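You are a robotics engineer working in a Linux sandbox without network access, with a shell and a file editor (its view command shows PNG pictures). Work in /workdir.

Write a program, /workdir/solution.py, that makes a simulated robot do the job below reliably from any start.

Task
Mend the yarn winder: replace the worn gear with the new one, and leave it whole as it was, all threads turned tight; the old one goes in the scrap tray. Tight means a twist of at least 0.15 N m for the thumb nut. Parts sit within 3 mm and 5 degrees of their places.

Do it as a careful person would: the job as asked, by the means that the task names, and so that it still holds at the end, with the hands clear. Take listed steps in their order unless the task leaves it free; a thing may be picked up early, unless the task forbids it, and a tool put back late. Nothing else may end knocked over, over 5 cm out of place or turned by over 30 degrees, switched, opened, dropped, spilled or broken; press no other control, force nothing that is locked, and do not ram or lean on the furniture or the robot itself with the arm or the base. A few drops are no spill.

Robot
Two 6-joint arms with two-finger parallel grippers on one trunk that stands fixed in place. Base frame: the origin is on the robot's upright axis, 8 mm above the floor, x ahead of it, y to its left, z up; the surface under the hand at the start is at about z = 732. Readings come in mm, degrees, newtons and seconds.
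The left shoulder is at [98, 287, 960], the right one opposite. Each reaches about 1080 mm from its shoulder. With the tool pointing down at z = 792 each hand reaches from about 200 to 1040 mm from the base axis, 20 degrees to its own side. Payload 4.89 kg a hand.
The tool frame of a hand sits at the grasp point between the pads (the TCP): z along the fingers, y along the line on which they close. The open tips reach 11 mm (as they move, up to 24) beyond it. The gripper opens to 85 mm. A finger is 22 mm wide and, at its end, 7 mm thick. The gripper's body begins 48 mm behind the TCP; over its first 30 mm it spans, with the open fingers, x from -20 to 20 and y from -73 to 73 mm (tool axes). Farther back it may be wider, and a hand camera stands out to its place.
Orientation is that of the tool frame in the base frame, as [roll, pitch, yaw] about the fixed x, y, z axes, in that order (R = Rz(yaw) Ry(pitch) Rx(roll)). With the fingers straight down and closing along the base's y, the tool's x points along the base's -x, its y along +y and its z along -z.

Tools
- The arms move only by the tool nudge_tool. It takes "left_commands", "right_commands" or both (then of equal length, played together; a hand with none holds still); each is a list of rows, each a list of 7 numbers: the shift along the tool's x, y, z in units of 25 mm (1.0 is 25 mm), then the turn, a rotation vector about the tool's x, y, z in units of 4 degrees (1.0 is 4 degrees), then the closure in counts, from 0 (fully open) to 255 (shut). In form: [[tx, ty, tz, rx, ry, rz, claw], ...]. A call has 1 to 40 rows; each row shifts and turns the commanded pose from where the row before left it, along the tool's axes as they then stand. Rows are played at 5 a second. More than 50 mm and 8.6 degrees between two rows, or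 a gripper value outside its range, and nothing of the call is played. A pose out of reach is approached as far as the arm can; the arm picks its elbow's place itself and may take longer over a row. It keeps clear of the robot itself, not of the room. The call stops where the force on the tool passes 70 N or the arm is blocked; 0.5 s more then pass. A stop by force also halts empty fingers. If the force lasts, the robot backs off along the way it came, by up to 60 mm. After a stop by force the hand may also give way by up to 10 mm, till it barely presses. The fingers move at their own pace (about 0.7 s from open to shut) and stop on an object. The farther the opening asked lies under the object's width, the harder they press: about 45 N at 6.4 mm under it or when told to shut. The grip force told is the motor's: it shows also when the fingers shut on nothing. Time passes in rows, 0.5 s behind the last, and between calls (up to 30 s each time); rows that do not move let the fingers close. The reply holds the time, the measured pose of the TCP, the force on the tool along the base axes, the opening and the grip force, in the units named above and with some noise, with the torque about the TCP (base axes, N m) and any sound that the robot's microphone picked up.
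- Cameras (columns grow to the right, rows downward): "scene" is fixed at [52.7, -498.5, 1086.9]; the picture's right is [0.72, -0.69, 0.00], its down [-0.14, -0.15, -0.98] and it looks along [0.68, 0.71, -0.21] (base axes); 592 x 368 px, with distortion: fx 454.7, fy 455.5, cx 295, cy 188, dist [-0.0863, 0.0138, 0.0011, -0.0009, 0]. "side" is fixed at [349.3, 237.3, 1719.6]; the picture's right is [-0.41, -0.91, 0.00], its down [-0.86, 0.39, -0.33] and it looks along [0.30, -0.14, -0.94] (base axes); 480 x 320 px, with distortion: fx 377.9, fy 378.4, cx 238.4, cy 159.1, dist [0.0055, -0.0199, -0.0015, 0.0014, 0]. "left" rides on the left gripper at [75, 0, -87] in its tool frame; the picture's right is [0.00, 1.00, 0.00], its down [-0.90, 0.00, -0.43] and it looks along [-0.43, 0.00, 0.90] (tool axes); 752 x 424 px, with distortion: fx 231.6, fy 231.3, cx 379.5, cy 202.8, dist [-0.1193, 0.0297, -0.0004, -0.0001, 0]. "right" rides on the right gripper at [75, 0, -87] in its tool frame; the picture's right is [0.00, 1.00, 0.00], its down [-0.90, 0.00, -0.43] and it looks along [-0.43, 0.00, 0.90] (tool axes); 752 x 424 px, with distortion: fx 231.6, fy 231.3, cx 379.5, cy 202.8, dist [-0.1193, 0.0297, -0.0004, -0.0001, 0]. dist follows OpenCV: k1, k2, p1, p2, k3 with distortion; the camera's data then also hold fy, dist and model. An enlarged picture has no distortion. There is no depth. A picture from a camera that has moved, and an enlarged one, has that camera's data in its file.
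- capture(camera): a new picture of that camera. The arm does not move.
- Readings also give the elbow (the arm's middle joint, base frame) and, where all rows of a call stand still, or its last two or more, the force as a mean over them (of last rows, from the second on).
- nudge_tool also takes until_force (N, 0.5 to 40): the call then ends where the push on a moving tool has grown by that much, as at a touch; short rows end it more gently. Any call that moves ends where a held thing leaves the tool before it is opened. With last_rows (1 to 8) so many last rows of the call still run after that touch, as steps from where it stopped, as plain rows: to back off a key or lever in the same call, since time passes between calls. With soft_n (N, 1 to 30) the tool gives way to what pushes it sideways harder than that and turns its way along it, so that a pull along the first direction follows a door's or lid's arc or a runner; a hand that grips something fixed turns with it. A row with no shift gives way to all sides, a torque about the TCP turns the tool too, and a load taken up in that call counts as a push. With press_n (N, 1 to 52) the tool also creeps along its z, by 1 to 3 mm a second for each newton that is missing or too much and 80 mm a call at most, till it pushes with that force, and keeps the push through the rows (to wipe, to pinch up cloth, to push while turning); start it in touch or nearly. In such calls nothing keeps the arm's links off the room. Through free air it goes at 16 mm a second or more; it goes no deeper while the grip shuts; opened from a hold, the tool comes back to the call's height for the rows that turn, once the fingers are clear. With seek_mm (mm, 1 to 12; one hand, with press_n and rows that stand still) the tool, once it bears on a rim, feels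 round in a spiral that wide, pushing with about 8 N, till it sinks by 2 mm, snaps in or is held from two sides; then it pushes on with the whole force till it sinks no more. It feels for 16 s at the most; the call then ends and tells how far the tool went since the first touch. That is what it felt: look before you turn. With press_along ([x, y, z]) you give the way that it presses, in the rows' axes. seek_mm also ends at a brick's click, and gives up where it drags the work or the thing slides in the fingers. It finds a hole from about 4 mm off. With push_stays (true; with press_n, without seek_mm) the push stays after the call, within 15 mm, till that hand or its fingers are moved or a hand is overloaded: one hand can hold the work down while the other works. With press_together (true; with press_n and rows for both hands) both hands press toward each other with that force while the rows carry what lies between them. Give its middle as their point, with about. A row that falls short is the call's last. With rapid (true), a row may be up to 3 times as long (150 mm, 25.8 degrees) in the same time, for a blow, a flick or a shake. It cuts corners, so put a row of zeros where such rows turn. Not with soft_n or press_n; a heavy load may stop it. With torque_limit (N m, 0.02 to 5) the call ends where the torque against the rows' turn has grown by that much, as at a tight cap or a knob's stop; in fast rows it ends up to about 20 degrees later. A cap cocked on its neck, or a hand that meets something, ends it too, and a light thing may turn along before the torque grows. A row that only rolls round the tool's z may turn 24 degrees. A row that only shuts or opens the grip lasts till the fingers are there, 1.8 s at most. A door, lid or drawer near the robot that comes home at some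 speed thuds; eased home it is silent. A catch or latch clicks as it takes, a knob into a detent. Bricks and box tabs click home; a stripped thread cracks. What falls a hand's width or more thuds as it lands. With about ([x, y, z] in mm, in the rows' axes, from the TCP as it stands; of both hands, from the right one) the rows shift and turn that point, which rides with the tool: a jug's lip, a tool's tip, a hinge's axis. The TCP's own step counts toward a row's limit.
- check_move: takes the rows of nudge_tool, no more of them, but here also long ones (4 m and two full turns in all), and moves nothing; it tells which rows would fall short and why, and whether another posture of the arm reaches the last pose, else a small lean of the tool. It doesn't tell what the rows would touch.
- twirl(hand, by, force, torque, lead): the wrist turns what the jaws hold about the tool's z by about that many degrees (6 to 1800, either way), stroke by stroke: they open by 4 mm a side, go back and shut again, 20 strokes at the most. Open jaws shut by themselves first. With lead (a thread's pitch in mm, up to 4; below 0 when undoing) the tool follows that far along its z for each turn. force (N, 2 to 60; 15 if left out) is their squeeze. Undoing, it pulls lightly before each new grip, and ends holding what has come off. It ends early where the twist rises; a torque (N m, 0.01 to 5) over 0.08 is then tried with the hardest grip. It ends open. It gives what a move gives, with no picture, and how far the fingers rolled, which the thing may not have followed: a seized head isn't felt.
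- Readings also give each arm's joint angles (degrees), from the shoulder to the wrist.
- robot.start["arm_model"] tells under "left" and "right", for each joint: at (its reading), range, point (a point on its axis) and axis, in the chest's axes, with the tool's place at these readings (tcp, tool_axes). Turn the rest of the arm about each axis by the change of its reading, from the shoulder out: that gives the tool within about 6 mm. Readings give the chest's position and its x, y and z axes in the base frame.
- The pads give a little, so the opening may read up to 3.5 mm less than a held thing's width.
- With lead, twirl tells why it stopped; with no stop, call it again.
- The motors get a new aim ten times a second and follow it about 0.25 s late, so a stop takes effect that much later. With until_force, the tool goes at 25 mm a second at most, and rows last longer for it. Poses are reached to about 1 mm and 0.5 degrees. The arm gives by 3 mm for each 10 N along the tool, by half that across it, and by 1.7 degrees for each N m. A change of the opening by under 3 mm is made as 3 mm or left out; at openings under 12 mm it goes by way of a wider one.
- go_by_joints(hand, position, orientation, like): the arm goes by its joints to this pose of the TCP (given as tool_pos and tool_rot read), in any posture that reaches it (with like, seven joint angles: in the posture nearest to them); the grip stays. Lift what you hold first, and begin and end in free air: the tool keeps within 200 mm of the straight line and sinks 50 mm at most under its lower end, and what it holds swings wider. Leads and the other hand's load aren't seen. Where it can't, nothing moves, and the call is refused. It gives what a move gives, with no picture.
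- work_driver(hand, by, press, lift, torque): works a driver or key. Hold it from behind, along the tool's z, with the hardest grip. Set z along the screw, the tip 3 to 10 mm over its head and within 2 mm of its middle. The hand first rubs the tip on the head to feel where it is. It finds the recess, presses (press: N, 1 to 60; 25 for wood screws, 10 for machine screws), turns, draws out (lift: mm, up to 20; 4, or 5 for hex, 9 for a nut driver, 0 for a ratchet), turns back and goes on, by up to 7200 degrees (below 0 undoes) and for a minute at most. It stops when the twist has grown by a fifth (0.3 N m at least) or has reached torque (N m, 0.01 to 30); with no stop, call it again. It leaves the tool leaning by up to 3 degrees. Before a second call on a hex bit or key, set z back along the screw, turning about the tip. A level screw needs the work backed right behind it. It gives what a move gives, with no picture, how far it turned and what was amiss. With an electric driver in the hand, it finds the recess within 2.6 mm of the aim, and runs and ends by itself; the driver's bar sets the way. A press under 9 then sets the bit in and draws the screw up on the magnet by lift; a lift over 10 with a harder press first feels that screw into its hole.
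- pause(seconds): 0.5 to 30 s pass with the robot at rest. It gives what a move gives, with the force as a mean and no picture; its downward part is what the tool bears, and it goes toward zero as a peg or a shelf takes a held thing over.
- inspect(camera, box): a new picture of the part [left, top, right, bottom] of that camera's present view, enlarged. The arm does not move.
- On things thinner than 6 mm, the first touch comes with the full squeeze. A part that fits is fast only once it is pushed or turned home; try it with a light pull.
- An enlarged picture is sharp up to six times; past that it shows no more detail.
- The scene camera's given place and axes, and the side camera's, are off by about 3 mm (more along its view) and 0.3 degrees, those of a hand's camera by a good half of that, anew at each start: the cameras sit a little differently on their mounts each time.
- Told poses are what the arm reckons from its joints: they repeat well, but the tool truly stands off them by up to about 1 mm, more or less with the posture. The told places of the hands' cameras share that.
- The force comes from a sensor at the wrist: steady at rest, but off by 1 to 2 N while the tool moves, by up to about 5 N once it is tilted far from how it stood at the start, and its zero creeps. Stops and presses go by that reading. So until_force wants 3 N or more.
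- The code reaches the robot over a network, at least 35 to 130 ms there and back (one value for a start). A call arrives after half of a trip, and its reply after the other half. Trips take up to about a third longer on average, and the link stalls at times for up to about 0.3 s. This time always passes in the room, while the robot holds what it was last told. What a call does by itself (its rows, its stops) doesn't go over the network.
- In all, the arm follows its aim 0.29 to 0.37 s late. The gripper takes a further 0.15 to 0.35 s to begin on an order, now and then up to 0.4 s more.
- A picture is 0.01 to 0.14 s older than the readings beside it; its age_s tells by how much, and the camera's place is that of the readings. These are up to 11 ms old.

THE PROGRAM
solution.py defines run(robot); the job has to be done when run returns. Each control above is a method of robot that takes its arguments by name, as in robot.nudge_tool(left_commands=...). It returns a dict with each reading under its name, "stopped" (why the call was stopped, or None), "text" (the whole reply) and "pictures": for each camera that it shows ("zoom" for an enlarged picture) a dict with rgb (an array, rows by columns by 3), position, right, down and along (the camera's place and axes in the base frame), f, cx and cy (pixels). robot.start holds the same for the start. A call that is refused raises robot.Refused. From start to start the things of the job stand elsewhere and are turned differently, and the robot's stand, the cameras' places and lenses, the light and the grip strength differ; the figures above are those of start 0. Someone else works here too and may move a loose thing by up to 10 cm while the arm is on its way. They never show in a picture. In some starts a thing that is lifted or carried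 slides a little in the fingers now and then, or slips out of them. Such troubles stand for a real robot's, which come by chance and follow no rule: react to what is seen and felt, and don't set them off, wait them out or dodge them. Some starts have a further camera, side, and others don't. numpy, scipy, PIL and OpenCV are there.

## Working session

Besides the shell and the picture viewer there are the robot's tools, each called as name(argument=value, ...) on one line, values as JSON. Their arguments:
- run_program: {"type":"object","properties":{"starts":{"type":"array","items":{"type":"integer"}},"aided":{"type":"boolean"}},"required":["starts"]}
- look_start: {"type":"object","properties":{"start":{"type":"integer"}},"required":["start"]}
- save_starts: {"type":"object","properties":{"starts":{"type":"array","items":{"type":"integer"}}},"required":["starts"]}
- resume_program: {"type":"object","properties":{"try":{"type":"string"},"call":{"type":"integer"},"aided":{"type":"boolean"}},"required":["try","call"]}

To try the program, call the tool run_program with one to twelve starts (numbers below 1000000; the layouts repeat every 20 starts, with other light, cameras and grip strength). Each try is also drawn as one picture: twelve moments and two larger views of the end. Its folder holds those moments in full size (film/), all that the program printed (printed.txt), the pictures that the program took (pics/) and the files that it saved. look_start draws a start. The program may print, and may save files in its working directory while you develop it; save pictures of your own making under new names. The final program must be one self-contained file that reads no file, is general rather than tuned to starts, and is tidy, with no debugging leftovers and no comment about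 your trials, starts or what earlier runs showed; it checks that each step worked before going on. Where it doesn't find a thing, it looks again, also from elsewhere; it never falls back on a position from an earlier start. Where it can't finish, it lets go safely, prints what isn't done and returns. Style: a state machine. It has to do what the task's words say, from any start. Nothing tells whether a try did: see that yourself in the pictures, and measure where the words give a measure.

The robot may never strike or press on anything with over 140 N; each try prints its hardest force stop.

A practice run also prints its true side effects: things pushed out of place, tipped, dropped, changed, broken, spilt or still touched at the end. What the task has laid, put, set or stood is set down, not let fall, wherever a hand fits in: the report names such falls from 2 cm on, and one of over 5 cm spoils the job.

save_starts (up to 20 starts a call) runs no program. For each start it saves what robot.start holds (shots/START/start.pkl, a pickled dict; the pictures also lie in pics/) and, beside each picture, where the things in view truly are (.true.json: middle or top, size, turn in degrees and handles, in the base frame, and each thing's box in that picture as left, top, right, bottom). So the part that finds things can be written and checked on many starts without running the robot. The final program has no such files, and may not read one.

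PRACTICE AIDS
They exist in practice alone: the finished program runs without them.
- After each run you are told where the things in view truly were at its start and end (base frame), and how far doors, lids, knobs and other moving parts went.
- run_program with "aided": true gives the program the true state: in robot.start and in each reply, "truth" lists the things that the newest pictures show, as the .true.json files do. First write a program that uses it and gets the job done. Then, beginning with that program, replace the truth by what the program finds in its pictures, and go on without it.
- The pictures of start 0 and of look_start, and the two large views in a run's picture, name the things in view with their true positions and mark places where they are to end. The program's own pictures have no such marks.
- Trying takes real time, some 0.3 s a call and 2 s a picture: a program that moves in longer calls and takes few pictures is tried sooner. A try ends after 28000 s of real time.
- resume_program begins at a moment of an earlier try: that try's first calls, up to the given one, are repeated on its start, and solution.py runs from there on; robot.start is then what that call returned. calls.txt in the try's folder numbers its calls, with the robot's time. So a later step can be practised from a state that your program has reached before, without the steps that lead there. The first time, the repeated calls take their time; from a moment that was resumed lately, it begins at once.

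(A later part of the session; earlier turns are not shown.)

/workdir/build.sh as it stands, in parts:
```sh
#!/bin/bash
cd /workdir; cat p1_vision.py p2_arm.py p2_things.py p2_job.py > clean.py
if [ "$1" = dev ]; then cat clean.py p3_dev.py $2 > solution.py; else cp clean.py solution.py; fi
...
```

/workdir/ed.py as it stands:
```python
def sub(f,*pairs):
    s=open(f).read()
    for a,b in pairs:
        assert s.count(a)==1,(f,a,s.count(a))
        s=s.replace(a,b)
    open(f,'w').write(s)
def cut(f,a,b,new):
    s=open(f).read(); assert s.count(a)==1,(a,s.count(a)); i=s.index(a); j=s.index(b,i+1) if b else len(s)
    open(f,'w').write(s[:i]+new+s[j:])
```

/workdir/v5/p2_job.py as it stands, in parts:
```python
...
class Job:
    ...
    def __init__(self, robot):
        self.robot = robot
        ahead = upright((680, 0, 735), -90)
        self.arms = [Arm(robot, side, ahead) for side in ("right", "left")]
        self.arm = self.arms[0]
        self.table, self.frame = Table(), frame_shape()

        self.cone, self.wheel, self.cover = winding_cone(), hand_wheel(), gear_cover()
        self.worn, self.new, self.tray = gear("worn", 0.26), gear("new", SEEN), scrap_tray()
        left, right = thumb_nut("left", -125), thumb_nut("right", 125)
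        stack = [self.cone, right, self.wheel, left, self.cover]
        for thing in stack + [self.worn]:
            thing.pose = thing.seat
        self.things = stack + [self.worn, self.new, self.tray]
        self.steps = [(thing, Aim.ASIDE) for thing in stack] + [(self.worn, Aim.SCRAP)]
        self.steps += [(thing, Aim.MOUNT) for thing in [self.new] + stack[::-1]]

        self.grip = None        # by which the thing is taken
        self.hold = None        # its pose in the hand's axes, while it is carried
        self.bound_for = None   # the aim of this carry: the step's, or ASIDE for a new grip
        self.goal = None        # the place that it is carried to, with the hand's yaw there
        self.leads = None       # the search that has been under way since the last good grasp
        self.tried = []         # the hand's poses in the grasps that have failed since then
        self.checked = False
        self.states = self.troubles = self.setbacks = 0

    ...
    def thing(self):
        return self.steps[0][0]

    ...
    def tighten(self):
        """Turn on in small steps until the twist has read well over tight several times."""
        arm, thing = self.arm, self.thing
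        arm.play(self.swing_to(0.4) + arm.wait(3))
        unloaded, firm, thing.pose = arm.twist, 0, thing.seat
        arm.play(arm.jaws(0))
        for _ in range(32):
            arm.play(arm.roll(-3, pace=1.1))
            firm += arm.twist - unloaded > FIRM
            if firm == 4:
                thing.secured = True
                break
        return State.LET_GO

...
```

run_program(starts=[200,201,202,203,204,205,206,207,208,209], aided=false)

```text
start 200: the program ran to its end; ended at 812 s after 370 calls; force stops 0; side effects: none; picture: runs/021_start200/film.png
truly, at the start (base frame, mm): large gear middle [641.0, 163.0, 761.0], turned -89.0 degrees; small gear middle [643.0, 55.0, 761.0], turned -89.0 degrees; new gear middle [679.0, 336.0, 743.0], turned 23.0 degrees; gear cover middle [642.0, 109.0, 788.0], turned -89.0 degrees; thumb nut middle [639.0, 234.0, 788.0], turned -89.0 degrees; thumb nut middle [645.0, -16.0, 788.0], turned -89.0 degrees; hand wheel middle [641.0, 163.0, 799.0], turned -89.0 degrees; winding cone middle [643.0, 55.0, 822.0], turned -89.0 degrees; worn gear middle [642.0, 99.0, 761.0], turned -89.0 degrees; scrap tray top [739.0, -169.0, 735.0], turned -89.0 degrees; scrap tray middle [739.0, -169.0, 742.0], turned -89.0 degrees
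truly, at the end (base frame, mm): large gear middle [641.0, 163.0, 761.0], turned -89.0 degrees; small gear middle [643.0, 55.0, 761.0], turned -89.0 degrees; new gear middle [643.0, 99.0, 761.0], turned 17.0 degrees; gear cover middle [641.0, 110.0, 788.0], turned -89.0 degrees; thumb nut middle [639.0, 234.0, 788.0], turned 144.0 degrees; thumb nut middle [645.0, -16.0, 788.0], turned 118.0 degrees; hand wheel middle [641.0, 163.0, 799.0], turned -91.0 degrees; winding cone middle [643.0, 55.0, 822.0], turned -89.0 degrees; worn gear middle [738.0, -168.0, 747.0], turned -95.0 degrees; scrap tray top [739.0, -169.0, 735.0], turned -89.0 degrees
hand wheel, carry: stopped in row 5 (left hand): the held thing left the tool; the commanded pose is now the measured one
The winder is mended, and the worn gear is in the scrap tray.

start 201: the program ran to its end; ended at 846 s after 379 calls; force stops 0; side effects: none; picture: runs/021_start201/film.png
truly, at the start (base frame, mm): large gear middle [602.0, 12.0, 777.0], turned -94.0 degrees; small gear middle [595.0, -95.0, 777.0], turned -94.0 degrees; new gear middle [784.0, 192.0, 759.0], turned -72.0 degrees; gear cover middle [598.0, -41.0, 804.0], turned -94.0 degrees; thumb nut middle [606.0, 83.0, 804.0], turned -94.0 degrees; thumb nut middle [590.0, -166.0, 804.0], turned -94.0 degrees; hand wheel middle [602.0, 12.0, 815.0], turned -94.0 degrees; winding cone middle [595.0, -95.0, 838.0], turned -94.0 degrees; worn gear middle [598.0, -51.0, 777.0], turned -94.0 degrees; scrap tray top [670.0, -327.0, 751.0], turned -94.0 degrees; scrap tray middle [670.0, -327.0, 758.0], turned -94.0 degrees; leaflet middle [877.0, -98.0, 880.0], turned -97.0 degrees
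truly, at the end (base frame, mm): large gear middle [602.0, 12.0, 777.0], turned -94.0 degrees; small gear middle [595.0, -95.0, 777.0], turned -94.0 degrees; new gear middle [598.0, -52.0, 777.0], turned -78.0 degrees; gear cover middle [599.0, -42.0, 804.0], turned -94.0 degrees; thumb nut middle [606.0, 83.0, 804.0], turned 141.0 degrees; thumb nut middle [590.0, -166.0, 804.0], turned 2.0 degrees; hand wheel middle [602.0, 12.0, 815.0], turned -93.0 degrees; winding cone middle [595.0, -95.0, 838.0], turned -94.0 degrees; worn gear middle [670.0, -327.0, 763.0], turned -105.0 degrees; scrap tray top [670.0, -327.0, 751.0], turned -94.0 degrees; scrap tray middle [670.0, -327.0, 758.0], turned -94.0 degrees
worn gear, align: it has slid too far in the fingers
The winder is mended, and the worn gear is in the scrap tray.

start 202: the program ran to its end; ended at 814 s after 343 calls; force stops 0; side effects: none; picture: runs/021_start202/film.png
truly, at the start (base frame, mm): large gear middle [636.0, 111.0, 774.0], turned -82.0 degrees; small gear middle [651.0, 4.0, 774.0], turned -82.0 degrees; new gear middle [675.0, 370.0, 756.0], turned -42.0 degrees; gear cover middle [643.0, 58.0, 801.0], turned -82.0 degrees; thumb nut middle [626.0, 182.0, 801.0], turned -82.0 degrees; thumb nut middle [660.0, -66.0, 801.0], turned -82.0 degrees; hand wheel middle [636.0, 111.0, 812.0], turned -82.0 degrees; winding cone middle [651.0, 4.0, 835.0], turned -82.0 degrees; worn gear middle [645.0, 48.0, 774.0], turned -82.0 degrees; scrap tray top [771.0, -207.0, 748.0], turned -82.0 degrees; scrap tray middle [771.0, -207.0, 755.0], turned -82.0 degrees
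truly, at the end (base frame, mm): large gear middle [636.0, 111.0, 774.0], turned -82.0 degrees; small gear middle [651.0, 4.0, 774.0], turned -82.0 degrees; new gear middle [645.0, 48.0, 774.0], turned -37.0 degrees; gear cover middle [643.0, 57.0, 801.0], turned -82.0 degrees; thumb nut middle [626.0, 182.0, 801.0], turned 160.0 degrees; thumb nut middle [660.0, -66.0, 801.0], turned 45.0 degrees; hand wheel middle [636.0, 111.0, 812.0], turned -82.0 degrees; winding cone middle [651.0, 4.0, 835.0], turned -82.0 degrees; worn gear middle [769.0, -205.0, 760.0], turned -83.0 degrees; scrap tray top [771.0, -207.0, 748.0], turned -82.0 degrees
gear cover, carry: stopped in row 14 (left hand): the held thing left the tool; the commanded pose is now the measured one
The winder is mended, and the worn gear is in the scrap tray.

start 203: the program ran to its end; ended at 762 s after 341 calls; force stops 0; side effects: none; picture: runs/021_start203/film.png
truly, at the start (base frame, mm): large gear middle [664.0, 142.0, 776.0], turned -89.0 degrees; small gear middle [666.0, 34.0, 776.0], turned -89.0 degrees; new gear middle [759.0, 375.0, 758.0], turned -156.0 degrees; gear cover middle [665.0, 88.0, 802.0], turned -89.0 degrees; thumb nut middle [663.0, 213.0, 802.0], turned -89.0 degrees; thumb nut middle [668.0, -37.0, 802.0], turned -89.0 degrees; hand wheel middle [664.0, 142.0, 813.0], turned -89.0 degrees; winding cone middle [666.0, 34.0, 837.0], turned -89.0 degrees; worn gear middle [666.0, 78.0, 776.0], turned -89.0 degrees; scrap tray top [760.0, -191.0, 749.0], turned -89.0 degrees; scrap tray middle [760.0, -191.0, 756.0], turned -89.0 degrees
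truly, at the end (base frame, mm): large gear middle [664.0, 142.0, 776.0], turned -89.0 degrees; small gear middle [666.0, 34.0, 776.0], turned -89.0 degrees; new gear middle [666.0, 78.0, 776.0], turned -150.0 degrees; gear cover middle [665.0, 88.0, 802.0], turned -89.0 degrees; thumb nut middle [663.0, 213.0, 802.0], turned 145.0 degrees; thumb nut middle [668.0, -37.0, 802.0], turned 117.0 degrees; hand wheel middle [664.0, 142.0, 813.0], turned -89.0 degrees; winding cone middle [666.0, 34.0, 837.0], turned -89.0 degrees; worn gear middle [758.0, -190.0, 762.0], turned -89.0 degrees; scrap tray top [760.0, -191.0, 749.0], turned -89.0 degrees
The winder is mended, and the worn gear is in the scrap tray.

start 204: the program ran to its end; ended at 776 s after 344 calls; force stops 0; side effects: none; picture: runs/021_start204/film.png
truly, at the start (base frame, mm): large gear middle [778.0, 57.0, 778.0], turned -103.0 degrees; small gear middle [753.0, -48.0, 778.0], turned -103.0 degrees; new gear middle [802.0, 258.0, 760.0], turned 56.0 degrees; gear cover middle [766.0, 5.0, 805.0], turned -103.0 degrees; thumb nut middle [794.0, 126.0, 805.0], turned -103.0 degrees; thumb nut middle [737.0, -117.0, 805.0], turned -103.0 degrees; hand wheel middle [778.0, 57.0, 816.0], turned -103.0 degrees; winding cone middle [753.0, -48.0, 840.0], turned -103.0 degrees; worn gear middle [764.0, -5.0, 778.0], turned -103.0 degrees; scrap tray top [789.0, -288.0, 752.0], turned -103.0 degrees; scrap tray middle [789.0, -288.0, 759.0], turned -103.0 degrees
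truly, at the end (base frame, mm): large gear middle [778.0, 57.0, 778.0], turned -103.0 degrees; small gear middle [753.0, -48.0, 778.0], turned -103.0 degrees; new gear middle [764.0, -5.0, 778.0], turned 61.0 degrees; gear cover middle [766.0, 4.0, 805.0], turned -103.0 degrees; thumb nut middle [794.0, 126.0, 805.0], turned 127.0 degrees; thumb nut middle [737.0, -117.0, 805.0], turned 120.0 degrees; hand wheel middle [778.0, 57.0, 816.0], turned -103.0 degrees; winding cone middle [753.0, -48.0, 840.0], turned -103.0 degrees; worn gear middle [788.0, -287.0, 764.0], turned -104.0 degrees; scrap tray top [789.0, -288.0, 752.0], turned -103.0 degrees
The winder is mended, and the worn gear is in the scrap tray.

start 205: the program ran to its end; ended at 854 s after 381 calls; force stops 0; side effects: none; picture: runs/021_start205/film.png
truly, at the start (base frame, mm): large gear middle [697.0, 82.0, 771.0], turned -82.0 degrees; small gear middle [711.0, -25.0, 771.0], turned -82.0 degrees; new gear middle [759.0, 209.0, 753.0], turned 37.0 degrees; gear cover middle [704.0, 29.0, 798.0], turned -82.0 degrees; thumb nut middle [687.0, 153.0, 798.0], turned -82.0 degrees; thumb nut middle [721.0, -95.0, 798.0], turned -82.0 degrees; hand wheel middle [697.0, 82.0, 809.0], turned -82.0 degrees; winding cone middle [711.0, -25.0, 832.0], turned -82.0 degrees; worn gear middle [705.0, 19.0, 771.0], turned -82.0 degrees; scrap tray top [830.0, -237.0, 745.0], turned -82.0 degrees; scrap tray middle [830.0, -237.0, 752.0], turned -82.0 degrees
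truly, at the end (base frame, mm): large gear middle [697.0, 82.0, 771.0], turned -82.0 degrees; small gear middle [711.0, -25.0, 771.0], turned -82.0 degrees; new gear middle [705.0, 19.0, 771.0], turned 37.0 degrees; gear cover middle [704.0, 29.0, 798.0], turned -83.0 degrees; thumb nut middle [687.0, 153.0, 798.0], turned 26.0 degrees; thumb nut middle [721.0, -95.0, 798.0], turned 159.0 degrees; hand wheel middle [697.0, 82.0, 809.0], turned -82.0 degrees; winding cone middle [711.0, -25.0, 832.0], turned -82.0 degrees; worn gear middle [829.0, -237.0, 757.0], turned -83.0 degrees; scrap tray top [830.0, -237.0, 745.0], turned -82.0 degrees
right thumb nut, carry: stopped in row 23 (right hand): the held thing left the tool; the commanded pose is now the measured one
The winder is mended, and the worn gear is in the scrap tray.

start 206: the program ran to its end; ended at 738 s after 343 calls; force stops 0; side effects: none; picture: runs/021_start206/film.png
truly, at the start (base frame, mm): large gear middle [684.0, 92.0, 770.0], turned -88.0 degrees; small gear middle [688.0, -16.0, 770.0], turned -88.0 degrees; new gear middle [617.0, 324.0, 752.0], turned 104.0 degrees; gear cover middle [686.0, 38.0, 796.0], turned -88.0 degrees; thumb nut middle [682.0, 163.0, 796.0], turned -88.0 degrees; thumb nut middle [691.0, -87.0, 796.0], turned -88.0 degrees; hand wheel middle [684.0, 92.0, 807.0], turned -88.0 degrees; winding cone middle [688.0, -16.0, 831.0], turned -88.0 degrees; worn gear middle [687.0, 28.0, 770.0], turned -88.0 degrees; scrap tray top [786.0, -239.0, 743.0], turned -88.0 degrees; scrap tray middle [786.0, -239.0, 750.0], turned -88.0 degrees
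truly, at the end (base frame, mm): large gear middle [684.0, 92.0, 770.0], turned -88.0 degrees; small gear middle [688.0, -16.0, 770.0], turned -88.0 degrees; new gear middle [687.0, 28.0, 770.0], turned 107.0 degrees; gear cover middle [686.0, 38.0, 796.0], turned -88.0 degrees; thumb nut middle [682.0, 163.0, 796.0], turned 145.0 degrees; thumb nut middle [691.0, -87.0, 796.0], turned 145.0 degrees; hand wheel middle [684.0, 92.0, 807.0], turned -88.0 degrees; winding cone middle [688.0, -16.0, 831.0], turned -88.0 degrees; worn gear middle [785.0, -240.0, 756.0], turned -88.0 degrees; scrap tray top [786.0, -239.0, 743.0], turned -88.0 degrees
The winder is mended, and the worn gear is in the scrap tray.

start 207: the program ran to its end; ended at 817 s after 349 calls; force stops 0; side effects: none; picture: runs/021_start207/film.png
truly, at the start (base frame, mm): large gear middle [750.0, 113.0, 778.0], turned -77.0 degrees; small gear middle [774.0, 8.0, 778.0], turned -77.0 degrees; new gear middle [655.0, 255.0, 760.0], turned -6.0 degrees; gear cover middle [762.0, 60.0, 805.0], turned -77.0 degrees; thumb nut middle [734.0, 182.0, 805.0], turned -77.0 degrees; thumb nut middle [790.0, -62.0, 805.0], turned -77.0 degrees; hand wheel middle [750.0, 113.0, 816.0], turned -77.0 degrees; winding cone middle [774.0, 8.0, 840.0], turned -77.0 degrees; worn gear middle [764.0, 51.0, 778.0], turned -77.0 degrees; scrap tray top [913.0, -193.0, 752.0], turned -77.0 degrees
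truly, at the end (base frame, mm): large gear middle [750.0, 113.0, 778.0], turned -77.0 degrees; small gear middle [774.0, 8.0, 778.0], turned -77.0 degrees; new gear middle [765.0, 50.0, 778.0], turned -2.0 degrees; gear cover middle [762.0, 60.0, 805.0], turned -77.0 degrees; thumb nut middle [734.0, 182.0, 805.0], turned 32.0 degrees; thumb nut middle [790.0, -62.0, 805.0], turned 130.0 degrees; hand wheel middle [750.0, 113.0, 816.0], turned -77.0 degrees; winding cone middle [774.0, 8.0, 840.0], turned -77.0 degrees; worn gear middle [911.0, -192.0, 764.0], turned -79.0 degrees; scrap tray top [913.0, -193.0, 752.0], turned -77.0 degrees
The winder is mended, and the worn gear is in the scrap tray.

start 208: the program ran to its end; ended at 763 s after 337 calls; force stops 0; side effects: none; picture: runs/021_start208/film.png
truly, at the start (base frame, mm): large gear middle [582.0, 88.0, 773.0], turned -86.0 degrees; small gear middle [590.0, -20.0, 773.0], turned -86.0 degrees; new gear middle [649.0, 254.0, 755.0], turned 83.0 degrees; gear cover middle [586.0, 34.0, 800.0], turned -86.0 degrees; thumb nut middle [577.0, 159.0, 800.0], turned -86.0 degrees; thumb nut middle [596.0, -91.0, 800.0], turned -86.0 degrees; hand wheel middle [582.0, 88.0, 811.0], turned -86.0 degrees; winding cone middle [590.0, -20.0, 834.0], turned -86.0 degrees; worn gear middle [587.0, 24.0, 773.0], turned -86.0 degrees; scrap tray top [697.0, -238.0, 747.0], turned -86.0 degrees; scrap tray middle [697.0, -238.0, 754.0], turned -86.0 degrees
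truly, at the end (base frame, mm): large gear middle [582.0, 88.0, 773.0], turned -86.0 degrees; small gear middle [590.0, -20.0, 773.0], turned -86.0 degrees; new gear middle [587.0, 24.0, 773.0], turned 79.0 degrees; gear cover middle [586.0, 34.0, 800.0], turned -86.0 degrees; thumb nut middle [577.0, 159.0, 800.0], turned 147.0 degrees; thumb nut middle [596.0, -91.0, 800.0], turned 139.0 degrees; hand wheel middle [582.0, 88.0, 811.0], turned -86.0 degrees; winding cone middle [590.0, -20.0, 834.0], turned -86.0 degrees; worn gear middle [701.0, -237.0, 759.0], turned -87.0 degrees; scrap tray top [697.0, -238.0, 747.0], turned -86.0 degrees
The winder is mended, and the worn gear is in the scrap tray.

start 209: the program ran to its end; ended at 833 s after 360 calls; force stops 0; side effects: none; picture: runs/021_start209/film.png
truly, at the start (base frame, mm): large gear middle [789.0, 117.0, 772.0], turned -101.0 degrees; small gear middle [767.0, 11.0, 772.0], turned -101.0 degrees; new gear middle [621.0, 76.0, 754.0], turned 94.0 degrees; gear cover middle [778.0, 64.0, 799.0], turned -101.0 degrees; thumb nut middle [803.0, 186.0, 799.0], turned -101.0 degrees; thumb nut middle [753.0, -59.0, 799.0], turned -101.0 degrees; hand wheel middle [789.0, 117.0, 810.0], turned -101.0 degrees; winding cone middle [767.0, 11.0, 833.0], turned -101.0 degrees; worn gear middle [776.0, 54.0, 772.0], turned -101.0 degrees; scrap tray top [811.0, -229.0, 746.0], turned -101.0 degrees; scrap tray middle [811.0, -229.0, 753.0], turned -101.0 degrees
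truly, at the end (base frame, mm): large gear middle [789.0, 117.0, 772.0], turned -101.0 degrees; small gear middle [767.0, 11.0, 772.0], turned -101.0 degrees; new gear middle [777.0, 54.0, 772.0], turned 95.0 degrees; gear cover middle [778.0, 64.0, 799.0], turned -102.0 degrees; thumb nut middle [803.0, 186.0, 799.0], turned 135.0 degrees; thumb nut middle [753.0, -59.0, 799.0], turned 123.0 degrees; hand wheel middle [789.0, 117.0, 810.0], turned -102.0 degrees; winding cone middle [767.0, 11.0, 833.0], turned -101.0 degrees; worn gear middle [811.0, -228.0, 758.0], turned -102.0 degrees; scrap tray top [811.0, -229.0, 746.0], turned -101.0 degrees
The winder is mended, and the worn gear is in the scrap tray.
```

```bash
cd /workdir; ls runs/021_start200 runs/021_start200/film; head -c 1500 runs/021_start200/calls.txt; echo; tail -n 32 runs/021_start200/calls.txt | cut -c1-260
```

```text
runs/021_start200:
calls.txt
film
film.png
pics
printed.txt
solution.py

runs/021_start200/film:
00_0s.png
01_37s.png
02_59s.png
03_105s.png
04_135s.png
05_194s.png
06_254s.png
07_316s.png
08_394s.png
09_544s.png
10_673s.png
11_812s.png
1 1.7 s nudge_tool
2 3.4 s nudge_tool
3 3.4 s inspect
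4 12.7 s nudge_tool
5 12.7 s inspect
6 12.9 s inspect
7 17.4 s nudge_tool
8 17.4 s inspect
9 19.6 s nudge_tool
10 19.6 s inspect
11 24.5 s nudge_tool
12 27.6 s nudge_tool
13 27.6 s inspect
14 27.8 s inspect
15 32.3 s nudge_tool
16 32.3 s inspect
17 36.6 s nudge_tool
18 36.6 s inspect
19 38.0 s nudge_tool
20 40.7 s nudge_tool
21 40.7 s inspect
22 41.7 s nudge_tool
23 42.5 s nudge_tool
24 43.4 s nudge_tool
25 45.5 s nudge_tool
26 48.0 s nudge_tool
27 52.0 s nudge_tool
28 52.0 s inspect
29 53.3 s nudge_tool
30 54.1 s nudge_tool
31 55.0 s nudge_tool
32 56.6 s nudge_tool
33 58.7 s nudge_tool
34 59.9 s nudge_tool
35 60.0 s inspect
36 63.2 s nudge_tool
37 63.2 s inspect
38 64.7 s nudge_tool
39 66.1 s nudge_tool
40 66.2 s inspect
41 67.5 s nudge_tool
42 70.6 s nudge_tool
43 75.0 s nudge_tool
44 82.7 s nudge_tool
45 90.2 s nudge_tool
46 97.8 s nudge_tool
47 105.3 s nudge_tool
48 113.0 s nudge_tool
49 120.4 s nudge_tool
50 127.7 s nudge_tool
51 135.2 s nudge_tool
52 136.4 s nudge_tool
53 142.5 s nudge_tool
54 142.6 s inspect
55 143.8 s nudge_tool
56 145.6 s nudge_tool
57 147.2 s nudge_tool
58 148.9 s nudge_tool
59 149.0 s inspect
60 152.8 s nudge_tool
61 152.8 s inspect
62 155.0 s nudge_tool
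63 156.9 s nudge_tool
64 156.9 s inspect
65 158.7 s nudge_tool
66 161.2 s nudge_tool
67 162.7 s nudge_tool
68 163.9 s nudge_tool
69 165.0 s nudge_tool
70 166.6 s nudge_tool
71 166.6 s inspect
72 194.0 s nudge_tool
73 194.0 s inspect
74 206.9 s n
339 764.4 s inspect
340 767.4 s nudge_tool
341 767.5 s inspect
342 768.9 s nudge_tool
343 771.6 s nudge_tool
344 771.6 s inspect
345 772.6 s nudge_tool
346 773.4 s nudge_tool
347 774.3 s nudge_tool
348 776.4 s nudge_tool
349 777.8 s nudge_tool
350 781.1 s nudge_tool
351 781.2 s inspect
352 782.7 s nudge_tool
353 786.0 s nudge_tool
354 787.0 s nudge_tool
355 788.1 s nudge_tool
356 789.2 s nudge_tool
357 790.2 s nudge_tool
358 791.3 s nudge_tool
359 792.6 s nudge_tool
360 793.4 s nudge_tool
361 795.9 s nudge_tool
362 797.6 s nudge_tool
363 797.6 s inspect
364 801.0 s nudge_tool
365 803.9 s nudge_tool
366 803.9 s inspect
367 804.2 s inspect
368 807.1 s nudge_tool
369 807.2 s inspect
370 811.4 s nudge_tool
```

View /workdir/runs/021_start202/film.png

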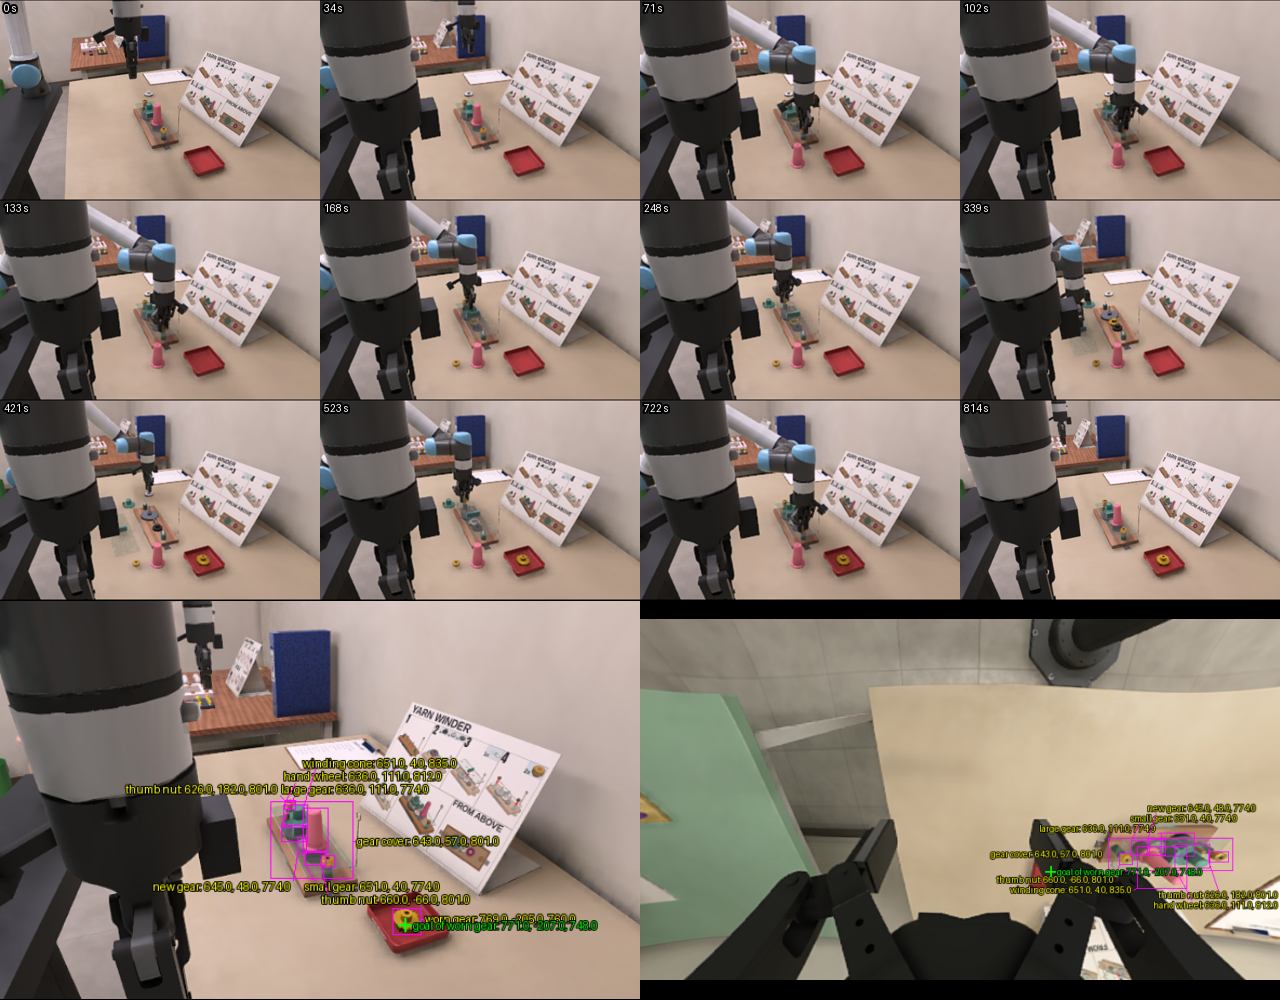

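```bash
cd /workdir && ls runs | head -20; ls runs/001*/pics | head -30; ls pics | head -80
```

```text
002_start0
003_start0
004_start0
005_start0
006_start0
007_start0
008_start0
009_start1
009_start10
009_start13
009_start17
009_start2
009_start3
009_start4
009_start9
010_start0
010_start9
011_start0
012_start0
013_start11
a.png
b.png
c.png
cone.png
cover.png
m_left0.png
m_left1.png
m_right0.png
m_right1.png
m_scene0.png
m_scene1.png
m_side0.png
m_side1.png
new.png
nut.png
v.png
wheel.png
worn.pngls: cannot access 'runs/001*/pics': No such file or directory
```

```bash
cd /workdir && ls runs/002_start0/pics | head -40; cat exp1.py | head -40
```

```text
000_left.json
000_left.png
000_right.json
000_right.png
000_scene.json
000_scene.png
000_side.json
000_side.png
002_left.json
002_left.png
003_zoom.json
003_zoom.png
005_left.json
005_left.png
006_zoom.json
006_zoom.png
007_zoom.json
007_zoom.png
010_zoom.json
010_zoom.png
011_zoom.json
011_zoom.png
012_zoom.json
012_zoom.png
def run(robot):
    robot.start = robot.pause(seconds=0.5)
    A,W,R,yaw,snap = setup0(robot); A.claw=255
    def tr(names):
        r=robot.inspect(camera='side', box=[135, 110, 310, 220])
        print('   truth',[(t['name'],t['centre'],t['yaw'],t['tilt']) for t in r['truth'] if 'centre' in t and t['name'] in names])
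    def still(n,**kw):
        A.send([[0,0,0,0,0,0,A.claw]]*n,**kw); A.sync(); extra(A.last)
    A.move(W(-125,2.5,92),still=2); A.move(W(-125,2.5,80),step=2,until_force=4); A.show('touch')
    still(3,press_n=8,seek_mm=4); A.show('seek'); snap(A.p+[0,0,-20],35,['thumb nut'])
    still(5,press_n=10); A.show('press'); tr(['thumb nut'])
    # own strokes
    def roll(deg,dz,**kw):
        n=int(np.ceil(abs(deg)/20)); A.send([[0,0,dz/n/25,0,0,deg/n/4,A.claw]]*n,**kw); 
    try:
        roll(120,0.4,torque_limit=0.2); A.show('roll'); extra(A.last)
    except robot.Refused as e:
        print('refused',e); roll(120,0,torque_limit=0.2); A.show('roll0'); extra(A.last)
    tr(['thumb nut'])
    for k in range(3):
        A.grip(34); roll(-240,0); A.grip(0); A.show('regrip')
        roll(240,0,torque_limit=0.2,press_n=4); A.show('roll'); extra(A.last); tr(['thumb nut'])
    A.grip(34); roll(-120,0); A.sync()
    for k in range(4):
        r=A.last=robot.twirl(hand='left',by=1800,force=15,torque=0.25,lead=1.25); extra(r); A.sync(); A.show(); tr(['thumb nut'])
        if r['stopped']: break
    A.claw=counts(38); A.move(A.p,R); A.grip(0); A.show('regrip')
    for k in range(5):
        roll(2,0); A.show('extra'); extra(A.last)
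    tr(['thumb nut'])
    A.grip(40); A.sync(); A.move(W(-125,0,200),R)
    for name,u,zg,w,foot in (('hand wheel',-54,85,28,50),('winding cone',54,122,28,50)):
        A.move(W(u,-130,200),R,w=55); A.move(W(u,-130,zg-foot),step=25,still=3); A.grip(0); A.show('grip')
        A.move(W(u,-130,zg+50)); A.move(W(u,0,zg+50)); A.move(W(u,2.5,zg+30),still=2);
        A.move(W(u,2.5,zg-5),step=2,until_force=4); A.show('touch')
        still(3,press_n=8,seek_mm=4); A.show('seek'); snap(A.p+[0,0,-20],45,[name])
        for f in (8,15,25,35,45,52):
            still(8,press_n=f); A.show(f'press {f}'); tr([name])
        A.grip(55); A.show('open'); A.move(W(u,0,200)); tr([name])
```

```bash
cd /workdir && python3 - <<'E'
from PIL import Image
import glob
fs=sorted(glob.glob('runs/002_start0/pics/*zoom.png'))
ims=[Image.open(f).convert('RGB').resize((600,340)) for f in fs]
M=Image.new('RGB',(1800,680))
for i,m in enumerate(ims[:6]): M.paste(m,(600*(i%3),340*(i//3)))
M.save('pics/z002.png'); print(fs)
E
ls -d runs/00[01]* 2>/dev/null
```

```text
['runs/002_start0/pics/003_zoom.png', 'runs/002_start0/pics/006_zoom.png', 'runs/002_start0/pics/007_zoom.png', 'runs/002_start0/pics/010_zoom.png', 'runs/002_start0/pics/011_zoom.png', 'runs/002_start0/pics/012_zoom.png']
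```

View /workdir/pics/z002.png

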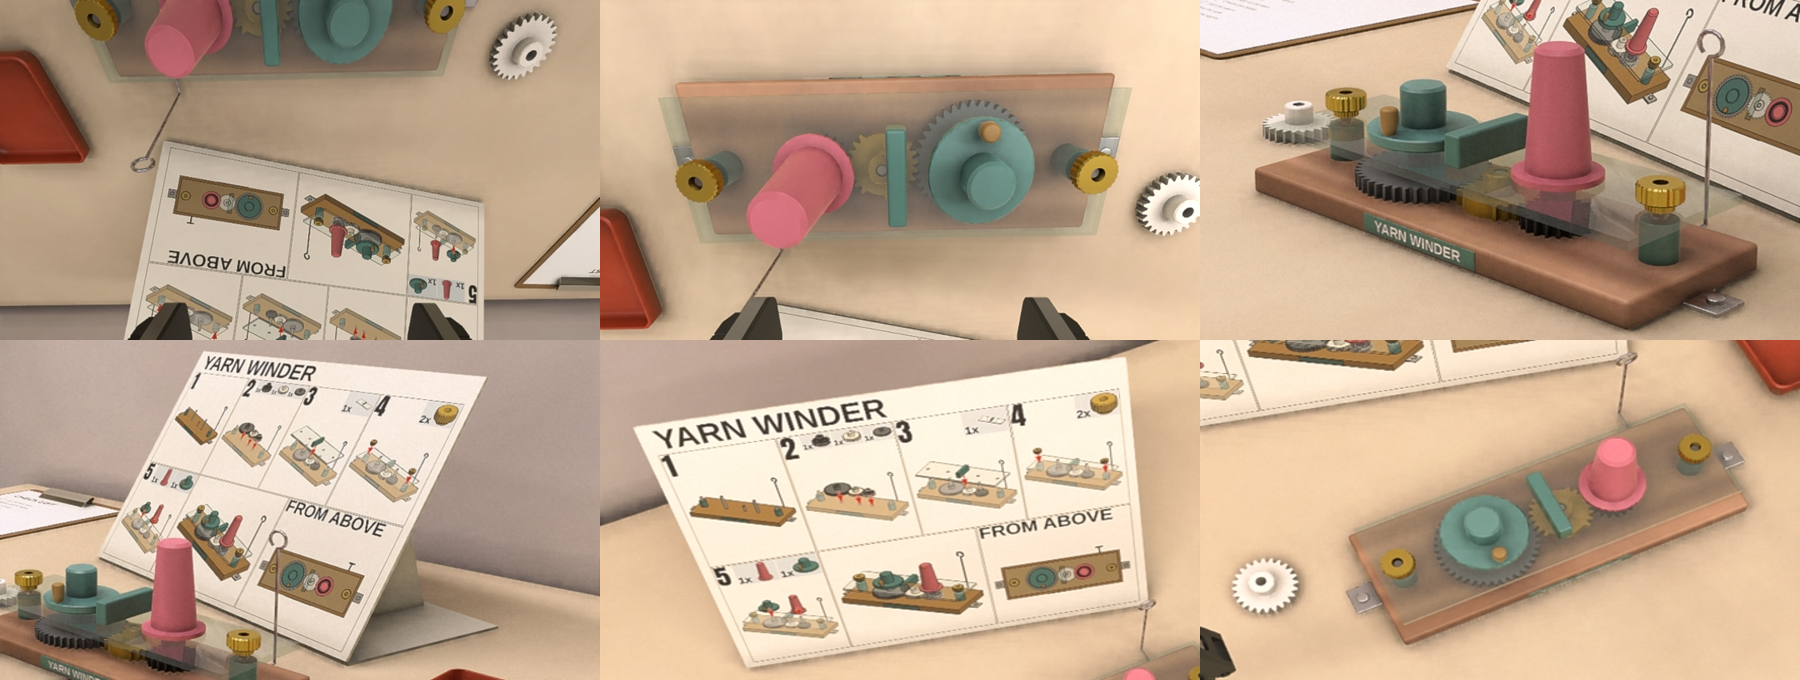

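```bash
cd /workdir && python3 - <<'E'
from ed import sub
sub('p2_job.py',
 ("        stack = [self.cone, right, self.wheel, left, self.cover]\n",
  "        stack = [self.cone, self.wheel, left, right, self.cover]  # the leaflet's order, backwards\n"),
 ("""            if firm == 4:
                thing.secured = True
""","""            if firm == 4:
                print(f"The {thing.name} is tight at {arm.twist - unloaded:.2f} N m.")
                thing.secured = True
"""))
E
./build.sh && awk 'length>100' solution.py; grep -n "stack" solution.py
```

```text
1539 solution.py
46:    return np.stack(np.meshgrid(xs, ys, zs), -1).reshape(-1, 3).astype(float)
114:        self.points = np.vstack([self.points, points])
115:        self.tangents = np.vstack([self.tangents, np.broadcast_to(tangents, points.shape)])
178:        return np.vstack(parts)
350:        self.tensor = np.dstack([xx - yy, 2 * xy, xx + yy]) / self.grain ** 2
436:            slide = np.stack([10 * ((self.pixel(points + 0.1 * axis) - pixels) * normals).sum(1)
946:        stack = [self.cone, self.wheel, left, right, self.cover]  # the leaflet's order, backwards
947:        for thing in stack + [self.worn]:
949:        self.things = stack + [self.worn, self.new, self.tray]
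950:        self.steps = [(thing, Aim.ASIDE) for thing in stack] + [(self.worn, Aim.SCRAP)]
951:        self.steps += [(thing, Aim.MOUNT) for thing in [self.new] + stack[::-1]]
1053:            swept[grip.width] = np.vstack([body.cloud, LINE_OF_SIGHT])
1081:        load = np.vstack([hand_shape(self.arm.width).cloud, self.hold(self.thing.shape.cloud)])
```

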